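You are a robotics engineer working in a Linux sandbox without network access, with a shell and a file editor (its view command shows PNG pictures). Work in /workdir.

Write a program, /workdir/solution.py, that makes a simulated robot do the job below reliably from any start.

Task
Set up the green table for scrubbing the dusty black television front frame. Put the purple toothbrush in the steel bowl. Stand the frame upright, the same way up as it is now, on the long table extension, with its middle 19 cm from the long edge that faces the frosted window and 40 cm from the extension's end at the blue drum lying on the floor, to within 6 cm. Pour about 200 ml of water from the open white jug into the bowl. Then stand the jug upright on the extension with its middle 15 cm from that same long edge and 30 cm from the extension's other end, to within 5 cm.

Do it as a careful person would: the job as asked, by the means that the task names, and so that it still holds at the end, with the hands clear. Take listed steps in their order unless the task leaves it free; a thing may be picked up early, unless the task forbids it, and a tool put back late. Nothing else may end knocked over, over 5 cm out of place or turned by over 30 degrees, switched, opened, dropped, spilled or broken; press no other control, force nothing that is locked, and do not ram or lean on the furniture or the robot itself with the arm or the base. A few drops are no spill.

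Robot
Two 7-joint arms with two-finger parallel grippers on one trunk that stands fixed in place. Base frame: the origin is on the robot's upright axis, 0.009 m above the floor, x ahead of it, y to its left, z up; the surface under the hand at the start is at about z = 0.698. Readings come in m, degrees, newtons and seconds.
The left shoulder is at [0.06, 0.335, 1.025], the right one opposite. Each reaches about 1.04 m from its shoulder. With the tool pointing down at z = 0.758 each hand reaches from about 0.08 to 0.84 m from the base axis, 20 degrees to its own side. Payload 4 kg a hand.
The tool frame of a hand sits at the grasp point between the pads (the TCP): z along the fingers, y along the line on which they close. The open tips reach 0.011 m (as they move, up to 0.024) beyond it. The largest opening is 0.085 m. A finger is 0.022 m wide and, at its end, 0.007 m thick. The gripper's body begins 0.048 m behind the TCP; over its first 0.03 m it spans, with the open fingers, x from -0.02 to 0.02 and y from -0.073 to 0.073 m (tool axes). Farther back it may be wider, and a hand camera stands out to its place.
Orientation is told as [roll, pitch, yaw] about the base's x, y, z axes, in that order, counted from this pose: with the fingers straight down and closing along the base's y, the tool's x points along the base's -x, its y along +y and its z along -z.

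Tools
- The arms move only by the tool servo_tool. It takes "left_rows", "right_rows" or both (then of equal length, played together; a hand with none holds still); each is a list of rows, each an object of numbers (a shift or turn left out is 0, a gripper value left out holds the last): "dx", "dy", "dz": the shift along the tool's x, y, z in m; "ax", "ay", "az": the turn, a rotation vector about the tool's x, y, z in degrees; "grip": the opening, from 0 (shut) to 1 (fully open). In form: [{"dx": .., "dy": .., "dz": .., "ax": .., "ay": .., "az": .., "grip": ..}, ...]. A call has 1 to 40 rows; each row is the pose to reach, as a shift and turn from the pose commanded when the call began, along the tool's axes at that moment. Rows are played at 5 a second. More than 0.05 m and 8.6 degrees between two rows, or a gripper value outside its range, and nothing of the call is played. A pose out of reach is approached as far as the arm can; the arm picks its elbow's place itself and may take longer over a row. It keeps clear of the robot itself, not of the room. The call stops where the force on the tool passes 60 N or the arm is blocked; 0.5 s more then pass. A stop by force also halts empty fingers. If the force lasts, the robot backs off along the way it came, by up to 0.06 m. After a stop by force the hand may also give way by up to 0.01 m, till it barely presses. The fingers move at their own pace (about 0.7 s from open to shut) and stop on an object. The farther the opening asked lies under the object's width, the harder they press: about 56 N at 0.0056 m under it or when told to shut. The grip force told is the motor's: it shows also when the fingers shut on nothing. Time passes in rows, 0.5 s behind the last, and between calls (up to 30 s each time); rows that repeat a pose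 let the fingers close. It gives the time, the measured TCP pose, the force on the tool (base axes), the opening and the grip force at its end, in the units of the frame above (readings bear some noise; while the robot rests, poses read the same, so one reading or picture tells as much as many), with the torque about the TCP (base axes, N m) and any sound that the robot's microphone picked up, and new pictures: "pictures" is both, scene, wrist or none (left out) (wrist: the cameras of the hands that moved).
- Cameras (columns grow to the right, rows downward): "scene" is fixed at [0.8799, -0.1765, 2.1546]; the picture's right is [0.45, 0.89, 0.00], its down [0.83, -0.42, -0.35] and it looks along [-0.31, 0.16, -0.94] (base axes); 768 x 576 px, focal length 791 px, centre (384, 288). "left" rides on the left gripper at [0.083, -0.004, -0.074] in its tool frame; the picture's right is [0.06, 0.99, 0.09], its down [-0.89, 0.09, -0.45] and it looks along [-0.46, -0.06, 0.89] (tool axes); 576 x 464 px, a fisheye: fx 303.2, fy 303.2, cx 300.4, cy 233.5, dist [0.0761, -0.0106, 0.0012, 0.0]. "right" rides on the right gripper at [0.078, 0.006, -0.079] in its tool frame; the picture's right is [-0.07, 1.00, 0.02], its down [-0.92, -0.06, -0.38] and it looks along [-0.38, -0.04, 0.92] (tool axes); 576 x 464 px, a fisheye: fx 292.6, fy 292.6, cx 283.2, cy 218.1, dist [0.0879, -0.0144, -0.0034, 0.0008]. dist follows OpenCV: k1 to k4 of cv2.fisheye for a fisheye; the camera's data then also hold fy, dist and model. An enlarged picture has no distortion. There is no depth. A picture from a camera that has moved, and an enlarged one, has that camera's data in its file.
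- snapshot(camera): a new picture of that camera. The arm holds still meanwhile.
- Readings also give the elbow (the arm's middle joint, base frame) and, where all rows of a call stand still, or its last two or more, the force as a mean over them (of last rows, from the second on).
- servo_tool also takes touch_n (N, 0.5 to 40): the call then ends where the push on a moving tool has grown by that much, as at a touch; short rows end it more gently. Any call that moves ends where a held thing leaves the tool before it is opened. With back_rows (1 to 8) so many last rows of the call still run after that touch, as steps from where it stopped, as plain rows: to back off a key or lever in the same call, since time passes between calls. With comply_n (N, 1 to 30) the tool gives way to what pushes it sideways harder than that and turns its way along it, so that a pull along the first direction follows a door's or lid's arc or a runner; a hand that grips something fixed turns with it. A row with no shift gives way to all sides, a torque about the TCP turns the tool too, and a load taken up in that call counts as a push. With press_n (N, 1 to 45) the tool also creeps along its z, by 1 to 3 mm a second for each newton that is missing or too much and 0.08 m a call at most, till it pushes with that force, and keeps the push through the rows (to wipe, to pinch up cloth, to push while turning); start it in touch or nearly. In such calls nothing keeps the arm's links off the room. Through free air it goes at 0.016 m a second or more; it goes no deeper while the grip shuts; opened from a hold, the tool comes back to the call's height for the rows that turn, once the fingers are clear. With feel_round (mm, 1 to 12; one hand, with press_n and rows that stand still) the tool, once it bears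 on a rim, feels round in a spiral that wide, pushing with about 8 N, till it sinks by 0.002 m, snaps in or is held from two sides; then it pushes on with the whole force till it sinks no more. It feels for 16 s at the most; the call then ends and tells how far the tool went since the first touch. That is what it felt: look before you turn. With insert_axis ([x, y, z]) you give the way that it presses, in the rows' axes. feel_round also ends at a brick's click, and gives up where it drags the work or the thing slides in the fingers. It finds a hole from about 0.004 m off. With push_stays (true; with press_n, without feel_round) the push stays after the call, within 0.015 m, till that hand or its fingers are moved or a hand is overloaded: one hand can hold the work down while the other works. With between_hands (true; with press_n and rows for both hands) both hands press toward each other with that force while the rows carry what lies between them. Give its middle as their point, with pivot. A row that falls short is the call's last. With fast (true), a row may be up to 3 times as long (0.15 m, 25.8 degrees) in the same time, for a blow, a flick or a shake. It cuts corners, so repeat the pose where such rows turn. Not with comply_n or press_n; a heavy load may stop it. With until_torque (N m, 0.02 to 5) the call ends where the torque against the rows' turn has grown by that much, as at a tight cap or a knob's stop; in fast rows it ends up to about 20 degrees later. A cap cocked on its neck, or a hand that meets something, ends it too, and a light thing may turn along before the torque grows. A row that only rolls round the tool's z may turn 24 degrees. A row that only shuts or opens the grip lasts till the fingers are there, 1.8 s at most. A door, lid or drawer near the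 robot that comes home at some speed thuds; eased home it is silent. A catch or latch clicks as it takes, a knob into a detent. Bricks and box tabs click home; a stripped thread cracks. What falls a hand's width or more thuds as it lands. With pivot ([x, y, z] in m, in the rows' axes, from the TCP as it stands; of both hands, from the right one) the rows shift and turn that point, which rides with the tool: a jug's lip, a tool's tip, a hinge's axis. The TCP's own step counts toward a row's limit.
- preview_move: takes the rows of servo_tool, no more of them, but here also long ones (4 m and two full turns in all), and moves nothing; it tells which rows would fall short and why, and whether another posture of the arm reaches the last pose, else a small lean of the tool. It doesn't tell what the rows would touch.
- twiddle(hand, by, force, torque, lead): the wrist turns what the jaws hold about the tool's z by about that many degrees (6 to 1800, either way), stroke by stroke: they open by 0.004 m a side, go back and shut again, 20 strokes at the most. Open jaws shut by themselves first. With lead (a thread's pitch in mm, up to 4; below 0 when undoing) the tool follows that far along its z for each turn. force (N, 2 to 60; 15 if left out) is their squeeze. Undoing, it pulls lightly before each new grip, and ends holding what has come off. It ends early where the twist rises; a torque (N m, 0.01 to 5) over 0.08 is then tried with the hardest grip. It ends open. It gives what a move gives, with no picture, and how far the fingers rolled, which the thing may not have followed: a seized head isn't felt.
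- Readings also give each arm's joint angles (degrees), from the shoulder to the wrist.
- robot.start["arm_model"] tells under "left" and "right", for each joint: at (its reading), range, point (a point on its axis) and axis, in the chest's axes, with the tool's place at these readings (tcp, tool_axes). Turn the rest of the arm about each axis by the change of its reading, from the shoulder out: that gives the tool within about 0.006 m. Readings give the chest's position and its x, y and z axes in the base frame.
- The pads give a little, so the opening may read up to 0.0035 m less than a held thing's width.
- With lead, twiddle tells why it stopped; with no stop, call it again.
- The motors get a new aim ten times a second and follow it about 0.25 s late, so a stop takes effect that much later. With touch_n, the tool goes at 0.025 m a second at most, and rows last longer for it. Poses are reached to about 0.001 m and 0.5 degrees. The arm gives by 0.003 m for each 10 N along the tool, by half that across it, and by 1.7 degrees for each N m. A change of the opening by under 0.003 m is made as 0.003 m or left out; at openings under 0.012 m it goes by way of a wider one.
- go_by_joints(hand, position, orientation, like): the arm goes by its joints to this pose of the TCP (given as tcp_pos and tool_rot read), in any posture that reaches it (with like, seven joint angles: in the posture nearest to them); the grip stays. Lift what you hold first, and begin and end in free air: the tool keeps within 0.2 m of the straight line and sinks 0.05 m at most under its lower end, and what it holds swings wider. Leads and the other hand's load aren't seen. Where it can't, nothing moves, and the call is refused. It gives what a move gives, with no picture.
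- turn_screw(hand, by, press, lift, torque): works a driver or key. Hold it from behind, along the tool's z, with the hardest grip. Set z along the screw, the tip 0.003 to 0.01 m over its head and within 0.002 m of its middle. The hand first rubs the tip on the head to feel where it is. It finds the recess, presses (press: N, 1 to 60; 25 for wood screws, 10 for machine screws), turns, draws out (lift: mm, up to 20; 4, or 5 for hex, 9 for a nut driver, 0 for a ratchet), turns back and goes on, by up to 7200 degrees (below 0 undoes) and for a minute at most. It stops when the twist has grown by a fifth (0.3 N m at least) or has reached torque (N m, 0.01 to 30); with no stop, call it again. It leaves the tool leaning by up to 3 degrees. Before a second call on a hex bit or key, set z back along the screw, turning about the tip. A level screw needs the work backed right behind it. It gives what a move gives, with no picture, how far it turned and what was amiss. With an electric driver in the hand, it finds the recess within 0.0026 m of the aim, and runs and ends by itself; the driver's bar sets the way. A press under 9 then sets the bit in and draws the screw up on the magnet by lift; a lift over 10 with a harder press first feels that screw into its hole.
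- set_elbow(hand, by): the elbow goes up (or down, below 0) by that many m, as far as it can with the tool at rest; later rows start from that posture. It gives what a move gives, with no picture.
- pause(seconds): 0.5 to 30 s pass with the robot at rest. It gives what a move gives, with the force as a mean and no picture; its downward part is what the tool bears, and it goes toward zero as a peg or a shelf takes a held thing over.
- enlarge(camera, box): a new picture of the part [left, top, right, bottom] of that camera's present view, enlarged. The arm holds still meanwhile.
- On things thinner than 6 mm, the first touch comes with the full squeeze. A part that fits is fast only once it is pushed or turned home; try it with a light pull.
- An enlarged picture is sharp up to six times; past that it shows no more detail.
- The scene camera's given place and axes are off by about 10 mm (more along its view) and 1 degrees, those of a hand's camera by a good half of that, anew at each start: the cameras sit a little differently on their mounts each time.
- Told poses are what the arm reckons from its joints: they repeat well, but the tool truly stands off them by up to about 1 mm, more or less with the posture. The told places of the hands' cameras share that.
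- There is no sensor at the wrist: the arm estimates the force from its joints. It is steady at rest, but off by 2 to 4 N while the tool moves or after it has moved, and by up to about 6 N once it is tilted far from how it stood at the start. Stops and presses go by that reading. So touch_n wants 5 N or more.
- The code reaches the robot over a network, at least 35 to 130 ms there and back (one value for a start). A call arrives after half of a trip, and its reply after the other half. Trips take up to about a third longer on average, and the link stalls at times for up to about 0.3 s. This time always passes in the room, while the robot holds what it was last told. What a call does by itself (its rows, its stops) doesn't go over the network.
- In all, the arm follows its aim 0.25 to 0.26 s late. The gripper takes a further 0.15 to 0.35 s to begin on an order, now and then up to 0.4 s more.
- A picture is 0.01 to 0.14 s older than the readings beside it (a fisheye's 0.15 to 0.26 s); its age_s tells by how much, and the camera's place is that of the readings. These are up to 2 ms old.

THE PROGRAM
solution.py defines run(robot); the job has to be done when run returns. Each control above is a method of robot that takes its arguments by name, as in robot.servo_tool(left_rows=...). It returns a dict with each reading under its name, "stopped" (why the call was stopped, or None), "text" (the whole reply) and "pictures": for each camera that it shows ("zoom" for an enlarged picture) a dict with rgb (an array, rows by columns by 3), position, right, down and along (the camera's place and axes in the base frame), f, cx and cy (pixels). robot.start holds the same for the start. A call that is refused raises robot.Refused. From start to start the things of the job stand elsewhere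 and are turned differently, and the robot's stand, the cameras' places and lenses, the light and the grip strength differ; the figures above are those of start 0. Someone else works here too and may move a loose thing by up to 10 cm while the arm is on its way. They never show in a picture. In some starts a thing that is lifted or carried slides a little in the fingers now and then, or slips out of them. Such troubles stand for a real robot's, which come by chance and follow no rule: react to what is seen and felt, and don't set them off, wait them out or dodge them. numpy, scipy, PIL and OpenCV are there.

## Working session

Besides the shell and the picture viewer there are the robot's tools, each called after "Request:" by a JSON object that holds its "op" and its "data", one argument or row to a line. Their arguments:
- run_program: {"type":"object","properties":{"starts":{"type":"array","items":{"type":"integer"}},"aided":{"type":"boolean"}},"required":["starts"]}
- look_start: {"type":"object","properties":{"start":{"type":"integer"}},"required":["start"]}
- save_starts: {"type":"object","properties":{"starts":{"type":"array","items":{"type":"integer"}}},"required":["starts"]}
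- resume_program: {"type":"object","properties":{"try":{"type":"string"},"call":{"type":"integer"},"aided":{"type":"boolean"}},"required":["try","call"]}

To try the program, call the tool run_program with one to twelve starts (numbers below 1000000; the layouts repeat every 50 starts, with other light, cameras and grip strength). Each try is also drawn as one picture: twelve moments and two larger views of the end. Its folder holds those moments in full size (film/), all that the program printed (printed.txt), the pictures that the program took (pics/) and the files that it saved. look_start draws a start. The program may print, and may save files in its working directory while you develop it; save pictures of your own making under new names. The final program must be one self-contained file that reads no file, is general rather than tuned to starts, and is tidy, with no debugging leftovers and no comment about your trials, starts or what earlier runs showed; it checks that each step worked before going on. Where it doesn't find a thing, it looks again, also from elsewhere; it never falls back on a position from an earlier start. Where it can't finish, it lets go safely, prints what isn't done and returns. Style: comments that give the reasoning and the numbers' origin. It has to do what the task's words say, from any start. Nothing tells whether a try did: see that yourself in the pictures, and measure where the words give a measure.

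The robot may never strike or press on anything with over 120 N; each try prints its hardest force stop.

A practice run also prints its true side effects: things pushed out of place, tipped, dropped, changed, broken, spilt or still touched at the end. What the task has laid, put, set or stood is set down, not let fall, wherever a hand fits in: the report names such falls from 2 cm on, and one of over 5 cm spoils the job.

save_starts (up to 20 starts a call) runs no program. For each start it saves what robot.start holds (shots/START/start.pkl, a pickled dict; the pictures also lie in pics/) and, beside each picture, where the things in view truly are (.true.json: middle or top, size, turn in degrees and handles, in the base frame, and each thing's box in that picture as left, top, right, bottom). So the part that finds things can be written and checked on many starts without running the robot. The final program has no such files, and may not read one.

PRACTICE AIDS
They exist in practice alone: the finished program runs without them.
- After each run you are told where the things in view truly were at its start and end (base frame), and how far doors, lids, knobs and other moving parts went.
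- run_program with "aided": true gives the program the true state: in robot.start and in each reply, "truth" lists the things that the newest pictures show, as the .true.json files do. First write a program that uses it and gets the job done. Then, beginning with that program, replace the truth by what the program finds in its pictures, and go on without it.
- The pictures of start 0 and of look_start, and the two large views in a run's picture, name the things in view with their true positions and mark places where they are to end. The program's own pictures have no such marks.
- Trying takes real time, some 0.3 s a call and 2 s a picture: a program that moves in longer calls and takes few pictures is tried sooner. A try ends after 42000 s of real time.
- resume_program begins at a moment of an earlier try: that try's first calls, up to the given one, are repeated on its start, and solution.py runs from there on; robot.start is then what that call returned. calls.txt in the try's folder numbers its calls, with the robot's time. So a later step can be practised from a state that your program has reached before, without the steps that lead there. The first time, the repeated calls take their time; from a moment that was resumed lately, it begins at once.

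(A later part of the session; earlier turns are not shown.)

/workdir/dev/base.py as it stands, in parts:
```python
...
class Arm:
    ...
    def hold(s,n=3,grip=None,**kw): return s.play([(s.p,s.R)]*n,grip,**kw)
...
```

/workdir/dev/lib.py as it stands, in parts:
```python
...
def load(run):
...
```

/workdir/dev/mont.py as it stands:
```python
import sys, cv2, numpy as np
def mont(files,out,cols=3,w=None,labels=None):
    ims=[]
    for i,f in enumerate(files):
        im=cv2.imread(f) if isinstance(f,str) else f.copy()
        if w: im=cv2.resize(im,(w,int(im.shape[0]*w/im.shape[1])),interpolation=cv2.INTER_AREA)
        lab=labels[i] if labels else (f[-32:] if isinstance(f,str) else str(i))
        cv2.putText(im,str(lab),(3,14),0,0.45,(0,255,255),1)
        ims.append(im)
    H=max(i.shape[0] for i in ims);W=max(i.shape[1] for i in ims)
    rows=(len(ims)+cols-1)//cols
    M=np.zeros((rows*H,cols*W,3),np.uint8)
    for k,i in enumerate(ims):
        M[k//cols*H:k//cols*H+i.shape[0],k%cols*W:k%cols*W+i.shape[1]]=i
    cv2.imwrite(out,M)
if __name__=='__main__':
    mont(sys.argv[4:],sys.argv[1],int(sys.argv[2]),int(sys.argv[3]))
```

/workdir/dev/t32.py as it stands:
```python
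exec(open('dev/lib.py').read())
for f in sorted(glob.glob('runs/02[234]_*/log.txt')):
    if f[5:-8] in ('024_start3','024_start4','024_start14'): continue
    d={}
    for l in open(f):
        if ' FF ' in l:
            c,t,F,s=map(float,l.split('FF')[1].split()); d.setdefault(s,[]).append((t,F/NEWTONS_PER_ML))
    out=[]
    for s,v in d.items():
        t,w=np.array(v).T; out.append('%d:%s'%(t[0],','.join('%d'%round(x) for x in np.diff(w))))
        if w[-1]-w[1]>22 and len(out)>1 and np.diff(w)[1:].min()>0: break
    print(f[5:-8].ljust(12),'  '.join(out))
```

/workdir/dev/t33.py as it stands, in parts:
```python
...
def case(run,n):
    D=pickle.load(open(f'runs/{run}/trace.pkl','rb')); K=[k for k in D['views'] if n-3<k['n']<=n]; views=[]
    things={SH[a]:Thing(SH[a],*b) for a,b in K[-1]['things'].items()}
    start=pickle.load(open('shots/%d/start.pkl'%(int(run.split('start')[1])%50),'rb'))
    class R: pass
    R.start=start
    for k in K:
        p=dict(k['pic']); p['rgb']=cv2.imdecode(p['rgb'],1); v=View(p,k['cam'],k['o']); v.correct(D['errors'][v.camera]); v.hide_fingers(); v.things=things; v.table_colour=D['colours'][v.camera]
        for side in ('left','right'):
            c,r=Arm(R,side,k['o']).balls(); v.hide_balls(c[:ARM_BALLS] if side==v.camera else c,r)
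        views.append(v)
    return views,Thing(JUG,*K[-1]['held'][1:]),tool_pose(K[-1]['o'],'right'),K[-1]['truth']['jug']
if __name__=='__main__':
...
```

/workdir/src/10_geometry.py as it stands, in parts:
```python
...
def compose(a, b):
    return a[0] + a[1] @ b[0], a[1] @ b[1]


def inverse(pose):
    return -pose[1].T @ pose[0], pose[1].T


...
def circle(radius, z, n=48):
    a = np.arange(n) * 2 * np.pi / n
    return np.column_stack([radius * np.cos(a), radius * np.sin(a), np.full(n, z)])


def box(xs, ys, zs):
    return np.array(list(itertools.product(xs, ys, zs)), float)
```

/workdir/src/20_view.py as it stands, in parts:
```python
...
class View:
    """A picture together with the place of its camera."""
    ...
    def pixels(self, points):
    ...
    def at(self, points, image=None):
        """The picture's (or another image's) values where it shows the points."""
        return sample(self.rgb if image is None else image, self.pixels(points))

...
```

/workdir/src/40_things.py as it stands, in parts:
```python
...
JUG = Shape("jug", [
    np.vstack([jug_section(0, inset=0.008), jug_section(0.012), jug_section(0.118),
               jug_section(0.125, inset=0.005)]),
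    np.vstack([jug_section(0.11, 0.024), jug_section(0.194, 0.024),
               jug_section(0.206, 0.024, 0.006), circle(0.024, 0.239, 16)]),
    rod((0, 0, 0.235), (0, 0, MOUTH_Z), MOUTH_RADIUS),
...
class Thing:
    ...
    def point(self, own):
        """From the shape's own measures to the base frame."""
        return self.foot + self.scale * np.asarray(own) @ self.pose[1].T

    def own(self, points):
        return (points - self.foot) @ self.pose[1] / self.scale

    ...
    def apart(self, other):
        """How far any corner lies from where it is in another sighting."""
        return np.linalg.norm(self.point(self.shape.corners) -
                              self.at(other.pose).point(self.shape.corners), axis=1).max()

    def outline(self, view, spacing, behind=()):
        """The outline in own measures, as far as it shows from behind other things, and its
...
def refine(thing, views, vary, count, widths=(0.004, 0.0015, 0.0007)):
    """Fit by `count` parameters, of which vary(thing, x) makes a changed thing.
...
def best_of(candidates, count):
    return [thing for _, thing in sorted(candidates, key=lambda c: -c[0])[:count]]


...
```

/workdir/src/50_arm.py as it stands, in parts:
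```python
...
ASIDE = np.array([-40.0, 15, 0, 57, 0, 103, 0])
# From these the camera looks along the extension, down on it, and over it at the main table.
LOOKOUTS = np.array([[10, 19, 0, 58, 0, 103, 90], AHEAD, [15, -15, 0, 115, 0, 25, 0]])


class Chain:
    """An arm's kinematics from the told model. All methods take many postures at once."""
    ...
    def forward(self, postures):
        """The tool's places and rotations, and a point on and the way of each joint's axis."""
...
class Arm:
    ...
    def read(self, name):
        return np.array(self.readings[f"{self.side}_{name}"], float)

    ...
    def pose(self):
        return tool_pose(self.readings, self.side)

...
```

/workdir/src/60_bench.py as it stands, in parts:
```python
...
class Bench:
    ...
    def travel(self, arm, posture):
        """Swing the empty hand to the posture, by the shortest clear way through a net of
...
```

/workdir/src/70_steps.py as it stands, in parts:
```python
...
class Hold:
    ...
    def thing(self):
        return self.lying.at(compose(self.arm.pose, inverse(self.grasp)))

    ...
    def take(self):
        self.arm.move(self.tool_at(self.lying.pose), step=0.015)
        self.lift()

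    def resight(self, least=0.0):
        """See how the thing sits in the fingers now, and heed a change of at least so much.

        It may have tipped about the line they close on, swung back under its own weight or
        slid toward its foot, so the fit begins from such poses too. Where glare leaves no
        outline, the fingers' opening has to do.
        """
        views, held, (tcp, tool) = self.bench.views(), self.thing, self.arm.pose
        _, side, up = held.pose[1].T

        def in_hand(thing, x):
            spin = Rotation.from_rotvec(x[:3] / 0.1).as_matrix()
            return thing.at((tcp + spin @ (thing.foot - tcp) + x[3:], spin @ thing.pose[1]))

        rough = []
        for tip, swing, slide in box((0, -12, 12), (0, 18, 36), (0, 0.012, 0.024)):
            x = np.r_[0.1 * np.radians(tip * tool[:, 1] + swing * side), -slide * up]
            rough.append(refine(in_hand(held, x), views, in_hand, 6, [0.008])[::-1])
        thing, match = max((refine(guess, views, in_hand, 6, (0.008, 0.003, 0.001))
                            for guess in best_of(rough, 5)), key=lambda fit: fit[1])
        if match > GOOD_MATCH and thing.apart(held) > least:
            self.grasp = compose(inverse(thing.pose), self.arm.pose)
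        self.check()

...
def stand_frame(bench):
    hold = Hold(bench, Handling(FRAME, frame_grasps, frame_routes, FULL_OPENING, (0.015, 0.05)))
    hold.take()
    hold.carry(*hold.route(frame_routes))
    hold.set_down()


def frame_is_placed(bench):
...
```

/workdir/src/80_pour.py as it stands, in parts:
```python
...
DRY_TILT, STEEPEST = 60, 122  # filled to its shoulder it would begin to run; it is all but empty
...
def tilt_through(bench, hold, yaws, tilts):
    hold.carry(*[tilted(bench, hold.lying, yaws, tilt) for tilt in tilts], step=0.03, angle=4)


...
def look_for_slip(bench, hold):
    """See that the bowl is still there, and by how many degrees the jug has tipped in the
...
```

```bash
cd /workdir && sed -i "s/runs\/02\[234\]_/runs\/025_/; /if w\[-1\]-w\[1\]>22/d" dev/t32.py && python3 dev/t32.py; awk '$1>=159 && $1<=166' runs/025_start109/log.txt | grep -v " FF " | cut -c1-110
```

```text
025_start100 94:0,-2  97:1,1  99:-3,-2,-1,-2,-1  102:-1,1  104:2,0  107:16,17,9,10,7  109:19,18,13,12,8,5
025_start103 89:-2,1  91:0,-1  94:1,-2  96:8,0,1  98:-12,0,-1  101:-1,0  104:-7,-2,-1,0,-1  106:5,4,2,0,1  108:-3,18,13,11,9  110:14,10,9,9
025_start104 96:1,0  98:-7,-1,3,2,-1  100:-1,-2,2  103:0,2  105:5,4,5,4,2  108:29,19,17,14,12,8,9,9,2,6
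025_start106 95:10,-1,-1  98:-3,-1,-1  100:-1,0  103:-1,0  105:8,5,4,1,3  108:29,21,15,12,12,8,9,5,4,5
025_start109 96:-1,0  91:3,-1,-3,6,-2  94:1,2,-1  96:2,0  99:4,19,-3,-1,2  93:-1,0  96:-1,0  98:-2,5,0,-2,0
025_start112 98:-1,-1  99:0,0  103:14,13,10,7,8  105:12,14,12,10,7,7,6,6,6,6,3,4,2
025_start114 97:-2,3,1,-1,-4  94:2,2,1,-1,-1  97:-4,3,-1,-1,0  99:-1,0  102:5,10,6,9,4  104:18,19,14,8,9,8,4,7,5,7,-1
025_start119 96:-1,1  99:-1,-1  102:-2,0  104:0,-3,0,1,-3  107:8,3,1,5,1  109:20,13,11,7,7  111:20,16,7
025_start120 96:-2,-1,1  99:5,0,0  101:2,3,2,2,2  104:25,16,14,13,13  105:9,8,7,6,5,3,5,3,7,0
025_start122 98:-2,1  101:-1,1  103:8,-3,4,0,3  106:8,5,5,6,3  109:28,17,15,12,8,7,7,5,4,5,3,3,1,4
025_start124 92:-2,-1,0  84:-5,-2,-3,1,1  87:-1,0  89:2,2,1,2,0  92:20,16,11,10,8  95:35
025_start129 96:-2,1  99:2,1,0  101:2,-1  104:11,8,6,8,5  106:21,14,12,11,10  107:11,11
159 278.0 servo r 1 [0.5498, -0.2109, 1.0051] F [1.1, -3.8, -14.2] w 0.0245 26.7 [-40  54 -47  79 -25  75   3]
160 279.1 pause r 0 [0.5494, -0.2106, 1.0046] F [0.2, -4.0, -16.3] w 0.0245 27.3 [-40  54 -47  79 -25  75   3]
161 280.1 pause r 0 [0.5494, -0.2106, 1.0044] F [0.7, -3.9, -15.8] w 0.0245 27.4 [-40  54 -47  79 -25  75   3]
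162 281.2 pause r 0 [0.5495, -0.2106, 1.0045] F [0.8, -3.7, -15.8] w 0.0245 26.6 [-40  54 -47  79 -25  75   3]
163 282.3 pause r 0 [0.5495, -0.2106, 1.0045] F [0.7, -3.5, -15.9] w 0.0245 27.1 [-40  54 -47  79 -25  75   3]
164 283.3 pause r 0 [0.5495, -0.2106, 1.0045] F [0.8, -3.8, -15.9] w 0.0245 26.6 [-40  54 -47  79 -25  75   3]
165 284.4 pause r 0 [0.5495, -0.2106, 1.0045] F [0.9, -3.7, -15.8] w 0.0245 26.7 [-40  54 -47  79 -25  75   3]
165 284.4 POURED 4 to come 0
```

```bash
cd /workdir && cat > dev/t35.py <<'E'
__name__='x'; exec(open('dev/t33.py').read())
C=[('025_start124',121),('025_start124',126),('025_start124',134),('025_start109',133),('025_start109',168),('025_start103',123),('025_start119',None),('025_start114',None),('025_start112',None)]
ims=[]
for run,n0 in C:
  ns=[n0] if n0 else [int(l.split()[0]) for l in open(f'runs/{run}/log.txt') if 'RESIGHT' in l][3:5]
  for n in ns:
    views,t,(tcp,spin),T=case(run,n)
    def in_hand(thing,x):
        s=Rotation.from_rotvec(x[:3]/0.1).as_matrix(); return thing.at((tcp+s@(thing.foot-tcp)+x[3:],s@thing.pose[1]))
    _,side,up=t.pose[1].T
    G=[in_hand(t,np.r_[0.1*np.radians(tip*spin[:,1]+swing*side),-slide*up]) for tip,swing,slide in box((0,-12,12),(0,18,36),(0,.012,.024))]
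    rough=[refine(g,views,in_hand,6,(0.008,))[::-1] for g in G]
    f,m=max((refine(g,views,in_hand,6,(0.008,0.003,0.001)) for g in best_of(rough,5)),key=lambda f:f[1])
    f0,m0=refine(t,views,in_hand,6,(0.003,0.001))
    print(run[-3:],n,'held tilt %.0f tcp'%t.tilt,t.own(tcp).round(3),'| best %.2f tilt %.0f apart %.0f'%(m,f.tilt,1000*f.apart(t)),f.own(tcp).round(3),'| stay %.2f tilt %.0f apart %.0f'%(m0,f0.tilt,1000*f0.apart(t)))
    if (run,n) in (('025_start124',134),('025_start109',133)):
        row=[]
        for v in views:
            im=np.ascontiguousarray((v.rgb[...,::-1]*(.6+.4*v.free[...,None])).astype(np.uint8))
            p=v.pixels(t.point(JUG.corners)); lo=np.maximum(p.min(0)-25,0).astype(int); hi=np.minimum(p.max(0)+25,im.shape[1::-1]).astype(int); k=380/(hi-lo).max()
            c=cv2.resize(im[lo[1]:hi[1],lo[0]:hi[0]],None,fx=k,fy=k); o=np.zeros((384,384,3),np.uint8); o[:c.shape[0],:c.shape[1]]=c
            for th,col in ((t,(0,0,255)),(f,(255,0,0))):
                for q in (v.pixels(th.point(th.outline(v,.008)[0]))-lo+.5)*k: cv2.circle(o,tuple(int(x) for x in q),1,col,-1)
            row.append(o)
        ims.append(np.hstack(row))
cv2.imwrite('/tmp/a.png',np.vstack(ims))
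E
sed -i "s/K\[-1\]\['truth'\]\['jug'\]/K[-1]['truth'].get('jug')/" dev/t33.py; python3 dev/t35.py
```

```text
124 121 held tilt 60 tcp [0.073 0.002 0.167] | best 0.40 tilt 63 apart 29 [ 0.058 -0.001  0.163] | stay 0.44 tilt 60 apart 7
124 126 held tilt 94 tcp [ 0.055 -0.002  0.161] | best 0.33 tilt 90 apart 24 [0.057 0.001 0.176] | stay 0.32 tilt 91 apart 21
124 134 held tilt 93 tcp [0.056 0.001 0.176] | best 0.31 tilt 83 apart 37 [0.058 0.003 0.185] | stay 0.33 tilt 91 apart 4
109 133 held tilt 96 tcp [0.066 0.006 0.176] | best 0.39 tilt 89 apart 31 [0.069 0.001 0.185] | stay 0.36 tilt 87 apart 32
109 168 held tilt 99 tcp [0.069 0.001 0.185] | best 0.31 tilt 92 apart 60 [0.061 0.003 0.186] | stay 0.14 tilt 97 apart 41
103 123 held tilt 94 tcp [0.068 0.006 0.175] | best 0.47 tilt 86 apart 64 [0.069 0.003 0.176] | stay 0.10 tilt 94 apart 16
119 127 held tilt 94 tcp [0.07  0.003 0.185] | best 0.33 tilt 92 apart 7 [0.067 0.006 0.186] | stay 0.33 tilt 92 apart 7
119 134 held tilt 96 tcp [0.07  0.003 0.185] | best 0.34 tilt 95 apart 10 [0.066 0.007 0.186] | stay 0.34 tilt 95 apart 10
114 143 held tilt 94 tcp [0.065 0.007 0.173] | best 0.42 tilt 87 apart 25 [0.064 0.005 0.181] | stay 0.39 tilt 95 apart 21
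114 153 held tilt 97 tcp [0.065 0.007 0.173] | best 0.46 tilt 92 apart 24 [0.071 0.003 0.178] | stay 0.41 tilt 96 apart 18
112 126 held tilt 96 tcp [0.07  0.004 0.174] | best 0.34 tilt 94 apart 6 [0.067 0.005 0.175] | stay 0.32 tilt 96 apart 3
112 133 held tilt 98 tcp [0.07  0.004 0.174] | best 0.33 tilt 96 apart 4 [0.069 0.005 0.175] | stay 0.32 tilt 97 apart 8
```

View /tmp/a.png

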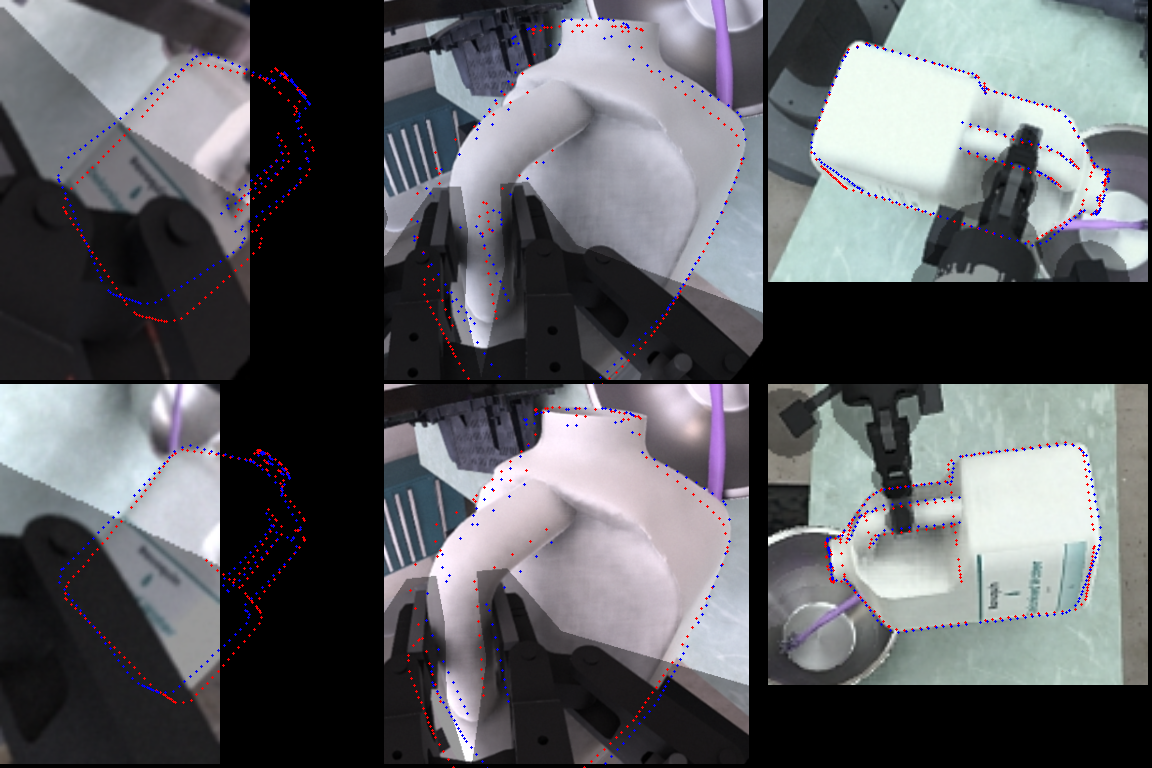

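```bash
cd /workdir; cat dev/x_dry.py; cat > dev/t36.py <<'E'
exec(open('dev/lib.py').read())
st=pickle.load(open('shots/0/start.pkl','rb')); ch=Chain(st,'left'); v=View(st['pictures']['left'],'left',st)
mount=compose(inverse(v.carrier),v.told)
P=box((.3,.75),(-.45,-.05),(.71,1.02)); P=np.vstack([P,P.mean(0)]); G=np.random.default_rng(0).uniform(P.min(0),P.max(0),(300,3))
out=[]
for q5,q6,q7 in itertools.product(range(-60,61,10),range(60,111,10),range(-150,151,15)):
    q=np.array([-40.,15,0,57,q5,q6,q7]); p,R=(a[0] for a in ch.forward(q[None])[:2]); v.position,v.axes=compose((p,R),mount)
    d=cv2.distanceTransform(np.pad(v.free.astype(np.uint8),1),cv2.DIST_L2,3)[1:-1,1:-1] if not out else d
    out.append((v.at(G,np.ascontiguousarray(d)).min(),abs(q-ASIDE).max(),q,p,v.position))
for lim in (45,60,90,150):
    o=max((o for o in out if o[1]<=lim),key=lambda o:o[0]); print(lim,o)
E
python3 dev/t36.py
```

```text
def measure_out(bench, hold, yaws):
    bench.poured = 200
45 (np.float32(30.861052), np.float64(40.0), array([-40.,  15.,   0.,  57., -40., 110., -30.]), array([0.4688, 0.4279, 1.2839]), array([0.4919, 0.5314, 1.3184]))
60 (np.float32(48.317062), np.float64(60.0), array([-40.,  15.,   0.,  57., -50., 110.,  60.]), array([0.4833, 0.3933, 1.318 ]), array([0.5135, 0.4153, 1.4232]))
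90 (np.float32(55.68848), np.float64(90.0), array([-40.,  15.,   0.,  57., -50., 110., -90.]), array([0.4833, 0.3933, 1.318 ]), array([0.4335, 0.4927, 1.3084]))
150 (np.float32(55.68848), np.float64(90.0), array([-40.,  15.,   0.,  57., -50., 110., -90.]), array([0.4833, 0.3933, 1.318 ]), array([0.4335, 0.4927, 1.3084]))
```

```bash
cd /workdir && python3 - <<'E'
def sub(f,a,b):
    f='src/'+f; s=open(f).read(); assert s.count(a)==1,(f,a,s.count(a)); open(f,'w').write(s.replace(a,b))
sub('50_arm.py','''[15, -15, 0, 115, 0, 25, 0]])
''','''[15, -15, 0, 115, 0, 25, 0]])
# From above a jug's tilt hardly shows, so the left hand turns from aside to watch the pour.
WATCHING = ASIDE + [0, 0, 0, 0, -44, 3, -30]
''')
sub('70_steps.py','''        thing, match = max((refine(guess, views, in_hand, 6, (0.008, 0.003, 0.001))
                            for guess in best_of(rough, 5)), key=lambda fit: fit[1])
''','''        slipped = max((refine(guess, views, in_hand, 6, (0.008, 0.003, 0.001))
                       for guess in best_of(rough, 5)), key=lambda fit: fit[1])
        # Fits of one pose differ by up to 0.02 in their match; a slip has to do better than that.
        stayed = refine(held, views, in_hand, 6, (0.003, 0.001))
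        thing, match = slipped if slipped[1] > stayed[1] + 0.02 else stayed
''')
sub('80_pour.py','''    hold.take()
    for _ in range(4):
        hold.resight()
''','''    hold.take()
    bench.travel(bench.left, WATCHING)
    for _ in range(4):
        hold.resight()
''')
E
cat > dev/x_dry2.py <<'E'


def measure_out(bench, hold, yaws):
    tilt_through(bench, hold, yaws, np.r_[DRY_TILT:88:2.5, 88])
    look_for_slip(bench, hold); bench.poured = 200
E
./b dev/x_dry2.py
```

```text
1766 solution.py
```

Request:
{"op": "run_program", "data": {
  "starts": [124,109,112,119,114],
  "aided": true
}}

```text
start 124: the program ran to its end; ended at 266 s after 141 calls; force stops 0; side effects: none; picture: runs/026_start124/film.png
truly, at the start (base frame, m): purple toothbrush middle [0.783, 0.082, 0.741], turned 28.0 degrees; wash bowl middle [0.628, -0.13, 0.779], turned -177.0 degrees; television front frame middle [0.755, 0.309, 0.901], turned -67.0 degrees; table extension top [0.467, -0.02, 0.733], turned -85.0 degrees; water jug middle [0.417, -0.248, 0.87], turned -82.0 degrees
truly, at the end (base frame, m): purple toothbrush middle [0.598, -0.143, 0.795], turned 29.0 degrees; wash bowl middle [0.628, -0.129, 0.779], turned -177.0 degrees; television front frame middle [0.443, 0.236, 0.901], turned -70.0 degrees; table extension top [0.467, -0.02, 0.733], turned -85.0 degrees; water jug middle [0.451, -0.388, 0.87], turned -158.0 degrees
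truly, parts that move: pliers handle turns from 0 (shut) to 32 (open) degrees: 0.1 at the start, 0.1 to 0.1 on the way, 0.1 at the end; television channel up key slides from 0 (shut) to 2 (open) mm: -0 at the start, -0 to -0 on the way, -0 at the end; television channel down key slides from 0 (shut) to 2 (open) mm: -0 at the start, -0 to -0 on the way, -0 at the end; television volume up key slides from 0 (shut) to 2 (open) mm: -0 at the start, -0 to -0 on the way, -0 at the end; television volume down key slides from 0 (shut) to 2 (open) mm: -0 at the start, -0 to -0 on the way, -0 at the end; television menu key slides from 0 (shut) to 2 (open) mm: -0 at the start, -0 to -0 on the way, -0 at the end; television power key slides from 0 (shut) to 2 (open) mm: -0 at the start, -0 to -0 on the way, -0 at the end
All is done; about 200 ml are in the bowl.

start 109: the program ran to its end; ended at 287 s after 153 calls; force stops 0; side effects: none; picture: runs/026_start109/film.png
truly, at the start (base frame, m): purple toothbrush middle [0.799, -0.011, 0.73], turned 18.0 degrees; wash bowl middle [0.632, -0.21, 0.767], turned -96.0 degrees; television front frame middle [0.812, 0.213, 0.886], turned -77.0 degrees; table extension top [0.477, -0.053, 0.722], turned -96.0 degrees; water jug middle [0.425, -0.239, 0.856], turned 87.0 degrees
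truly, at the end (base frame, m): purple toothbrush middle [0.719, -0.23, 0.782], turned 108.0 degrees; wash bowl middle [0.709, -0.199, 0.767], turned -95.0 degrees; television front frame middle [0.503, 0.189, 0.886], turned -81.0 degrees; table extension top [0.477, -0.053, 0.722], turned -96.0 degrees; water jug middle [0.404, -0.393, 0.856], turned -155.0 degrees
truly, parts that move: pliers handle turns from 0 (shut) to 32 (open) degrees: 0.1 at the start, 0.1 to 0.1 on the way, 0.1 at the end; television channel up key slides from 0 (shut) to 2 (open) mm: -0 at the start, -0 to -0 on the way, -0 at the end; television channel down key slides from 0 (shut) to 2 (open) mm: -0 at the start, -0 to -0 on the way, -0 at the end; television volume up key slides from 0 (shut) to 2 (open) mm: -0 at the start, -0 to -0 on the way, -0 at the end; television volume down key slides from 0 (shut) to 2 (open) mm: -0 at the start, -0 to -0 on the way, -0 at the end; television menu key slides from 0 (shut) to 2 (open) mm: -0 at the start, -0 to -0 on the way, -0 at the end; television power key slides from 0 (shut) to 2 (open) mm: -0 at the start, -0 to -0 on the way, -0 at the end
All is done; about 200 ml are in the bowl.

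start 112: the program ran to its end; ended at 272 s after 142 calls; force stops 0; side effects: none; picture: runs/026_start112/film.png
truly, at the start (base frame, m): purple toothbrush middle [0.776, 0.05, 0.746], turned 27.0 degrees; wash bowl middle [0.6, -0.148, 0.784], turned 89.0 degrees; television front frame middle [0.755, 0.278, 0.906], turned -69.0 degrees; table extension top [0.456, -0.042, 0.738], turned -87.0 degrees; water jug middle [0.375, -0.185, 0.875], turned -2.0 degrees
truly, at the end (base frame, m): purple toothbrush middle [0.575, -0.16, 0.801], turned 27.0 degrees; wash bowl middle [0.604, -0.146, 0.784], turned 88.0 degrees; television front frame middle [0.438, 0.216, 0.906], turned -72.0 degrees; table extension top [0.456, -0.042, 0.738], turned -87.0 degrees; water jug middle [0.43, -0.405, 0.875], turned -170.0 degrees
truly, parts that move: pliers handle turns from 0 (shut) to 32 (open) degrees: 0.1 at the start, 0.1 to 0.1 on the way, 0.1 at the end; television channel up key slides from 0 (shut) to 2 (open) mm: -0 at the start, -0 to -0 on the way, -0 at the end; television channel down key slides from 0 (shut) to 2 (open) mm: -0 at the start, -0 to -0 on the way, -0 at the end; television volume up key slides from 0 (shut) to 2 (open) mm: -0 at the start, -0 to -0 on the way, -0 at the end; television volume down key slides from 0 (shut) to 2 (open) mm: -0 at the start, -0 to -0 on the way, -0 at the end; television menu key slides from 0 (shut) to 2 (open) mm: -0 at the start, -0 to -0 on the way, -0 at the end; television power key slides from 0 (shut) to 2 (open) mm: -0 at the start, -0 to -0 on the way, -0 at the end
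All is done; about 200 ml are in the bowl.

start 119: the program ran to its end; ended at 269 s after 139 calls; force stops 0; side effects: none; picture: runs/026_start119/film.png
truly, at the start (base frame, m): purple toothbrush middle [0.776, 0.087, 0.724], turned 30.0 degrees; wash bowl middle [0.628, -0.125, 0.761], turned 22.0 degrees; television front frame middle [0.743, 0.31, 0.881], turned -65.0 degrees; table extension top [0.469, -0.02, 0.716], turned -84.0 degrees; water jug middle [0.398, -0.142, 0.85], turned -88.0 degrees
truly, at the end (base frame, m): purple toothbrush middle [0.604, -0.142, 0.777], turned 30.0 degrees; wash bowl middle [0.63, -0.124, 0.761], turned 22.0 degrees; television front frame middle [0.443, 0.223, 0.881], turned -54.0 degrees; table extension top [0.469, -0.02, 0.716], turned -84.0 degrees; water jug middle [0.466, -0.372, 0.85], turned -159.0 degrees
truly, parts that move: pliers handle turns from 0 (shut) to 32 (open) degrees: 0.1 at the start, 0.1 to 0.1 on the way, 0.1 at the end; television channel up key slides from 0 (shut) to 2 (open) mm: -0 at the start, -0 to -0 on the way, -0 at the end; television channel down key slides from 0 (shut) to 2 (open) mm: -0 at the start, -0 to -0 on the way, -0 at the end; television volume up key slides from 0 (shut) to 2 (open) mm: -0 at the start, -0 to -0 on the way, -0 at the end; television volume down key slides from 0 (shut) to 2 (open) mm: -0 at the start, -0 to -0 on the way, -0 at the end; television menu key slides from 0 (shut) to 2 (open) mm: -0 at the start, -0 to -0 on the way, -0 at the end; television power key slides from 0 (shut) to 2 (open) mm: -0 at the start, -0 to -0 on the way, -0 at the end
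All is done; about 200 ml are in the bowl.

start 114: the program ran to its end; ended at 301 s after 158 calls; force stops 0; side effects: none; picture: runs/026_start114/film.png
truly, at the start (base frame, m): purple toothbrush middle [0.734, -0.077, 0.722], turned 18.0 degrees; wash bowl middle [0.569, -0.272, 0.758], turned -96.0 degrees; television front frame middle [0.748, 0.143, 0.876], turned -77.0 degrees; table extension top [0.418, -0.118, 0.714], turned -96.0 degrees; water jug middle [0.356, -0.208, 0.846], turned 172.0 degrees
truly, at the end (base frame, m): purple toothbrush middle [0.55, -0.293, 0.773], turned 48.0 degrees; wash bowl middle [0.572, -0.27, 0.758], turned -96.0 degrees; television front frame middle [0.445, 0.113, 0.876], turned -81.0 degrees; table extension top [0.418, -0.118, 0.714], turned -96.0 degrees; water jug middle [0.355, -0.447, 0.846], turned -178.0 degrees
truly, parts that move: pliers handle turns from 0 (shut) to 32 (open) degrees: 0.1 at the start, 0.1 to 0.1 on the way, 0.1 at the end; television channel up key slides from 0 (shut) to 1 (open) mm: -0 at the start, -0 to -0 on the way, -0 at the end; television channel down key slides from 0 (shut) to 1 (open) mm: -0 at the start, -0 to -0 on the way, -0 at the end; television volume up key slides from 0 (shut) to 1 (open) mm: -0 at the start, -0 to -0 on the way, -0 at the end; television volume down key slides from 0 (shut) to 1 (open) mm: -0 at the start, -0 to -0 on the way, -0 at the end; television menu key slides from 0 (shut) to 1 (open) mm: -0 at the start, -0 to -0 on the way, -0 at the end; television power key slides from 0 (shut) to 1 (open) mm: -0 at the start, -0 to -0 on the way, -0 at the end
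While trying to pour the water: the right arm stopped: stopped in row 6 (right hand): the held thing left the tool; the commanded pose is now the measured one.
All is done; about 200 ml are in the bowl.
```

```bash
cd /workdir; grep -h RESIGHT runs/026_*/log.txt | sed -E 's/\(n[0-9]+\)//g' | cut -c11-150; grep -B9 -A3 TROUBLE runs/026_start114/log.txt | cut -c1-140; grep -h "SPOT bowl" runs/026_start109/log.txt | head -4 | cut -c1-100
```

```text
RESIGHT 0.49 apart 0.004 was err [-0. -0.  1.] yaw -0.6 tilt 0/0  fit err [-1. -1.  0.] yaw -0.4 tilt 0/1 
RESIGHT 0.47 apart 0.002 was err [-1.  0.  0.] yaw -0.9 tilt 1/1  fit err [-1. -1.  0.] yaw -1.6 tilt 1/1 
RESIGHT 0.43 apart 0.003 was err [-1. -0.  1.] yaw -1.0 tilt 59/60  fit err [ 0. -1.  2.] yaw -0.7 tilt 59/60 
RESIGHT 0.38 apart 0.008 was err [ 3. -2.  2.] yaw -9.2 tilt 88/87  fit err [ 1. -1.  3.] yaw -7.6 tilt 88/85 
RESIGHT 0.49 apart 0.005 was err [-1. -1.  3.] yaw -0.2 tilt 1/0  fit err [-1.  0.  1.] yaw -1.2 tilt 1/0 
RESIGHT 0.51 apart 0.002 was err [-1.  0. -3.] yaw 1.4 tilt 0/0  fit err [-1.  1. -2.] yaw 1.8 tilt 0/0 
RESIGHT 0.48 apart 0.009 was err [-0.  1. -2.] yaw 1.9 tilt 1/0  fit err [-2. -2. -5.] yaw 1.3 tilt 1/2 
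RESIGHT 0.39 apart 0.006 was err [-3. -1. -2.] yaw 3.1 tilt 59/59  fit err [-2. -1. -2.] yaw 1.5 tilt 59/58 
RESIGHT 0.37 apart 0.005 was err [-4. -0. -0.] yaw -16.3 tilt 88/88  fit err [-3. -1. -3.] yaw -16.2 tilt 88/88 
RESIGHT 0.49 apart 0.007 was err [ 1.  1. -2.] yaw 0.0 tilt 1/1  fit err [-1. -0. -3.] yaw 1.1 tilt 1/2 
RESIGHT 0.54 apart 0.046 was err [-9. 14.  5.] yaw 8.7 tilt 9/0  fit err [ 0.  1. -0.] yaw 1.8 tilt 9/9 
RESIGHT 0.48 apart 0.043 was err [ 4. 12. 16.] yaw 7.4 tilt 8/0  fit err [0. 2. 0.] yaw 0.5 tilt 8/8 
RESIGHT 0.44 apart 0.037 was err [-10.  -2.   1.] yaw -2.3 tilt 52/60  fit err [ 2. -1. -0.] yaw 0.6 tilt 52/51 
RESIGHT 0.45 apart 0.063 was err [-12.  -8.   8.] yaw 23.1 tilt 74/88  fit err [-1.  1.  1.] yaw 8.3 tilt 74/76 
RESIGHT 0.51 apart 0.014 was err [-1.  2.  6.] yaw -2.6 tilt 4/1  fit err [0. 1. 0.] yaw 0.5 tilt 4/4 
RESIGHT 0.48 apart 0.040 was err [-4. 11. 12.] yaw -0.6 tilt 8/0  fit err [ 1. -1. -2.] yaw 1.5 tilt 8/8 
RESIGHT 0.50 apart 0.004 was err [ 0. -2. -1.] yaw 1.8 tilt 0/0  fit err [ 1. -1. -2.] yaw 0.8 tilt 0/1 
RESIGHT 0.43 apart 0.006 was err [-2. -1. -1.] yaw 0.9 tilt 59/60  fit err [ 1. -1. -3.] yaw 0.9 tilt 59/58 
RESIGHT 0.45 apart 0.014 was err [-3. -3. -2.] yaw 44.1 tilt 87/88  fit err [-1. -1. -2.] yaw 40.4 tilt 87/86 
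RESIGHT 0.51 apart 0.017 was err [ 1.  0. -3.] yaw 3.9 tilt 5/0  fit err [-0.  0. -1.] yaw 0.8 tilt 5/5 
RESIGHT 0.46 apart 0.010 was err [ 0. -1.  1.] yaw -1.2 tilt 1/0  fit err [ 1. -1.  8.] yaw -0.4 tilt 1/1 
RESIGHT 0.42 apart 0.002 was err [ 3. -1.  7.] yaw 1.0 tilt 1/0  fit err [ 3. -0.  7.] yaw 0.4 tilt 1/1 
RESIGHT 0.39 apart 0.002 was err [7. 1. 3.] yaw 0.7 tilt 59/59  fit err [7. 1. 2.] yaw 1.0 tilt 59/59 
RESIGHT 0.35 apart 0.011 was err [ 6.  1. -0.] yaw 16.2 tilt 89/88  fit err [7. 1. 4.] yaw 15.9 tilt 89/86 
RESIGHT 0.43 apart 0.011 was err [ 1. -1. 12.] yaw 1.7 tilt 1/0  fit err [ 2. -0.  3.] yaw -0.1 tilt 1/1 
 83 172.7 go_by r 0 [0.3563, -0.2078, 1.0602] F [0.7, -1.1, 1.6] w 0.0317 0.1 [-46  14 -82 100  14  78  51] 
 84 174.9 servo r 3 [0.3564, -0.2076, 1.0601] F [0.6, -1.2, 1.8] w 0.0852 0.1 [-45  14 -81 100  14  78  51] 
 87 174.9 SPOT jug True m0.51 [ 0.3569 -0.2076] 171.6 s0.982 err [1. 0. 1.] yaw -0.4 tilt 0/0 (n87) 0.7s
 87 174.9 SPOT bowl True m0.60 [ 0.5698 -0.2667] 0.0 s0.971 err [-1.  3.  1.] yaw 0.0 tilt 0/0 (n87) 0.1s
 87 174.9 SPOT television frame True m0.48 [0.4463 0.111 ] -81.5 s0.963 err [ 1. -2.  1.] yaw -0.5 tilt 0/0 (n87) 1.0s
 88 178.3 servo r 3 [0.3564, -0.2076, 1.0601] F [0.8, -1.1, 1.9] w 0.0852 0.0 [-45  14 -81 100  14  78  51] 
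 89 180.1 servo r 6 [0.3569, -0.2078, 0.9697] F [0.5, -1.3, 2.6] w 0.0852 0.0 [-34  20 -72 112  22  63  43] 
 90 182.6 servo r 3 [0.3569, -0.2075, 0.9738] F [-1.8, -0.2, 11.1] w 0.042 21.0 [-35  20 -72 112  21  63  43] 
 91 184.9 servo r 6 [0.358, -0.2058, 1.0015] F [0.2, -0.6, -0.9] w 0.0 17.4 [-37  18 -74 108  18  68  46] STOP stopped in row 6 (right hand)
 91 184.9 TROUBLE the right arm stopped: stopped in row 6 (right hand): the held thing left the tool; the commanded pose is now the measured
 92 186.9 servo r 3 [0.3577, -0.2061, 1.0014] F [0.4, -0.7, -1.1] w 0.0852 0.0 [-37  17 -74 108  18  68  46] 
 93 188.9 servo r 7 [0.3576, -0.2057, 1.0918] F [1.8, -0.2, -0.6] w 0.0852 0.0 [-45  11 -80  95  12  83  54] 
 94 189.8 go_by l 0 [0.394, 0.6085, 1.2202] F [-0.4, 0.9, 1.0] w 0.0852 0.0 [-39  15   2  57   0 103   0] 
 27  47.3 SPOT bowl True m0.75 [ 0.6296 -0.2104] 0.0 s0.993 err [-2. -0.  2.] yaw 0.0 tilt 0/0 (n27)
 31  74.1 SPOT bowl True m0.55 [ 0.6304 -0.2111] 0.0 s0.988 err [-2. -1.  2.] yaw 0.0 tilt 0/0 (n31)
 37  81.3 SPOT bowl True m0.34 [ 0.7079 -0.1949] 0.0 s1.029 err [-2.  9.  2.] yaw 0.0 tilt 0/0 (n37)
 42  87.1 SPOT bowl True m0.35 [ 0.7078 -0.1943] 0.0 s1.028 err [-2. 10.  2.] yaw 0.0 tilt 0/0 (n42)
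```

```bash
cd /workdir && ./b clean && wc solution.py && python -c "import ast;ast.parse(open('solution.py').read())"
```

```text
1685 solution.py
 1685  9320 77324 solution.py
```

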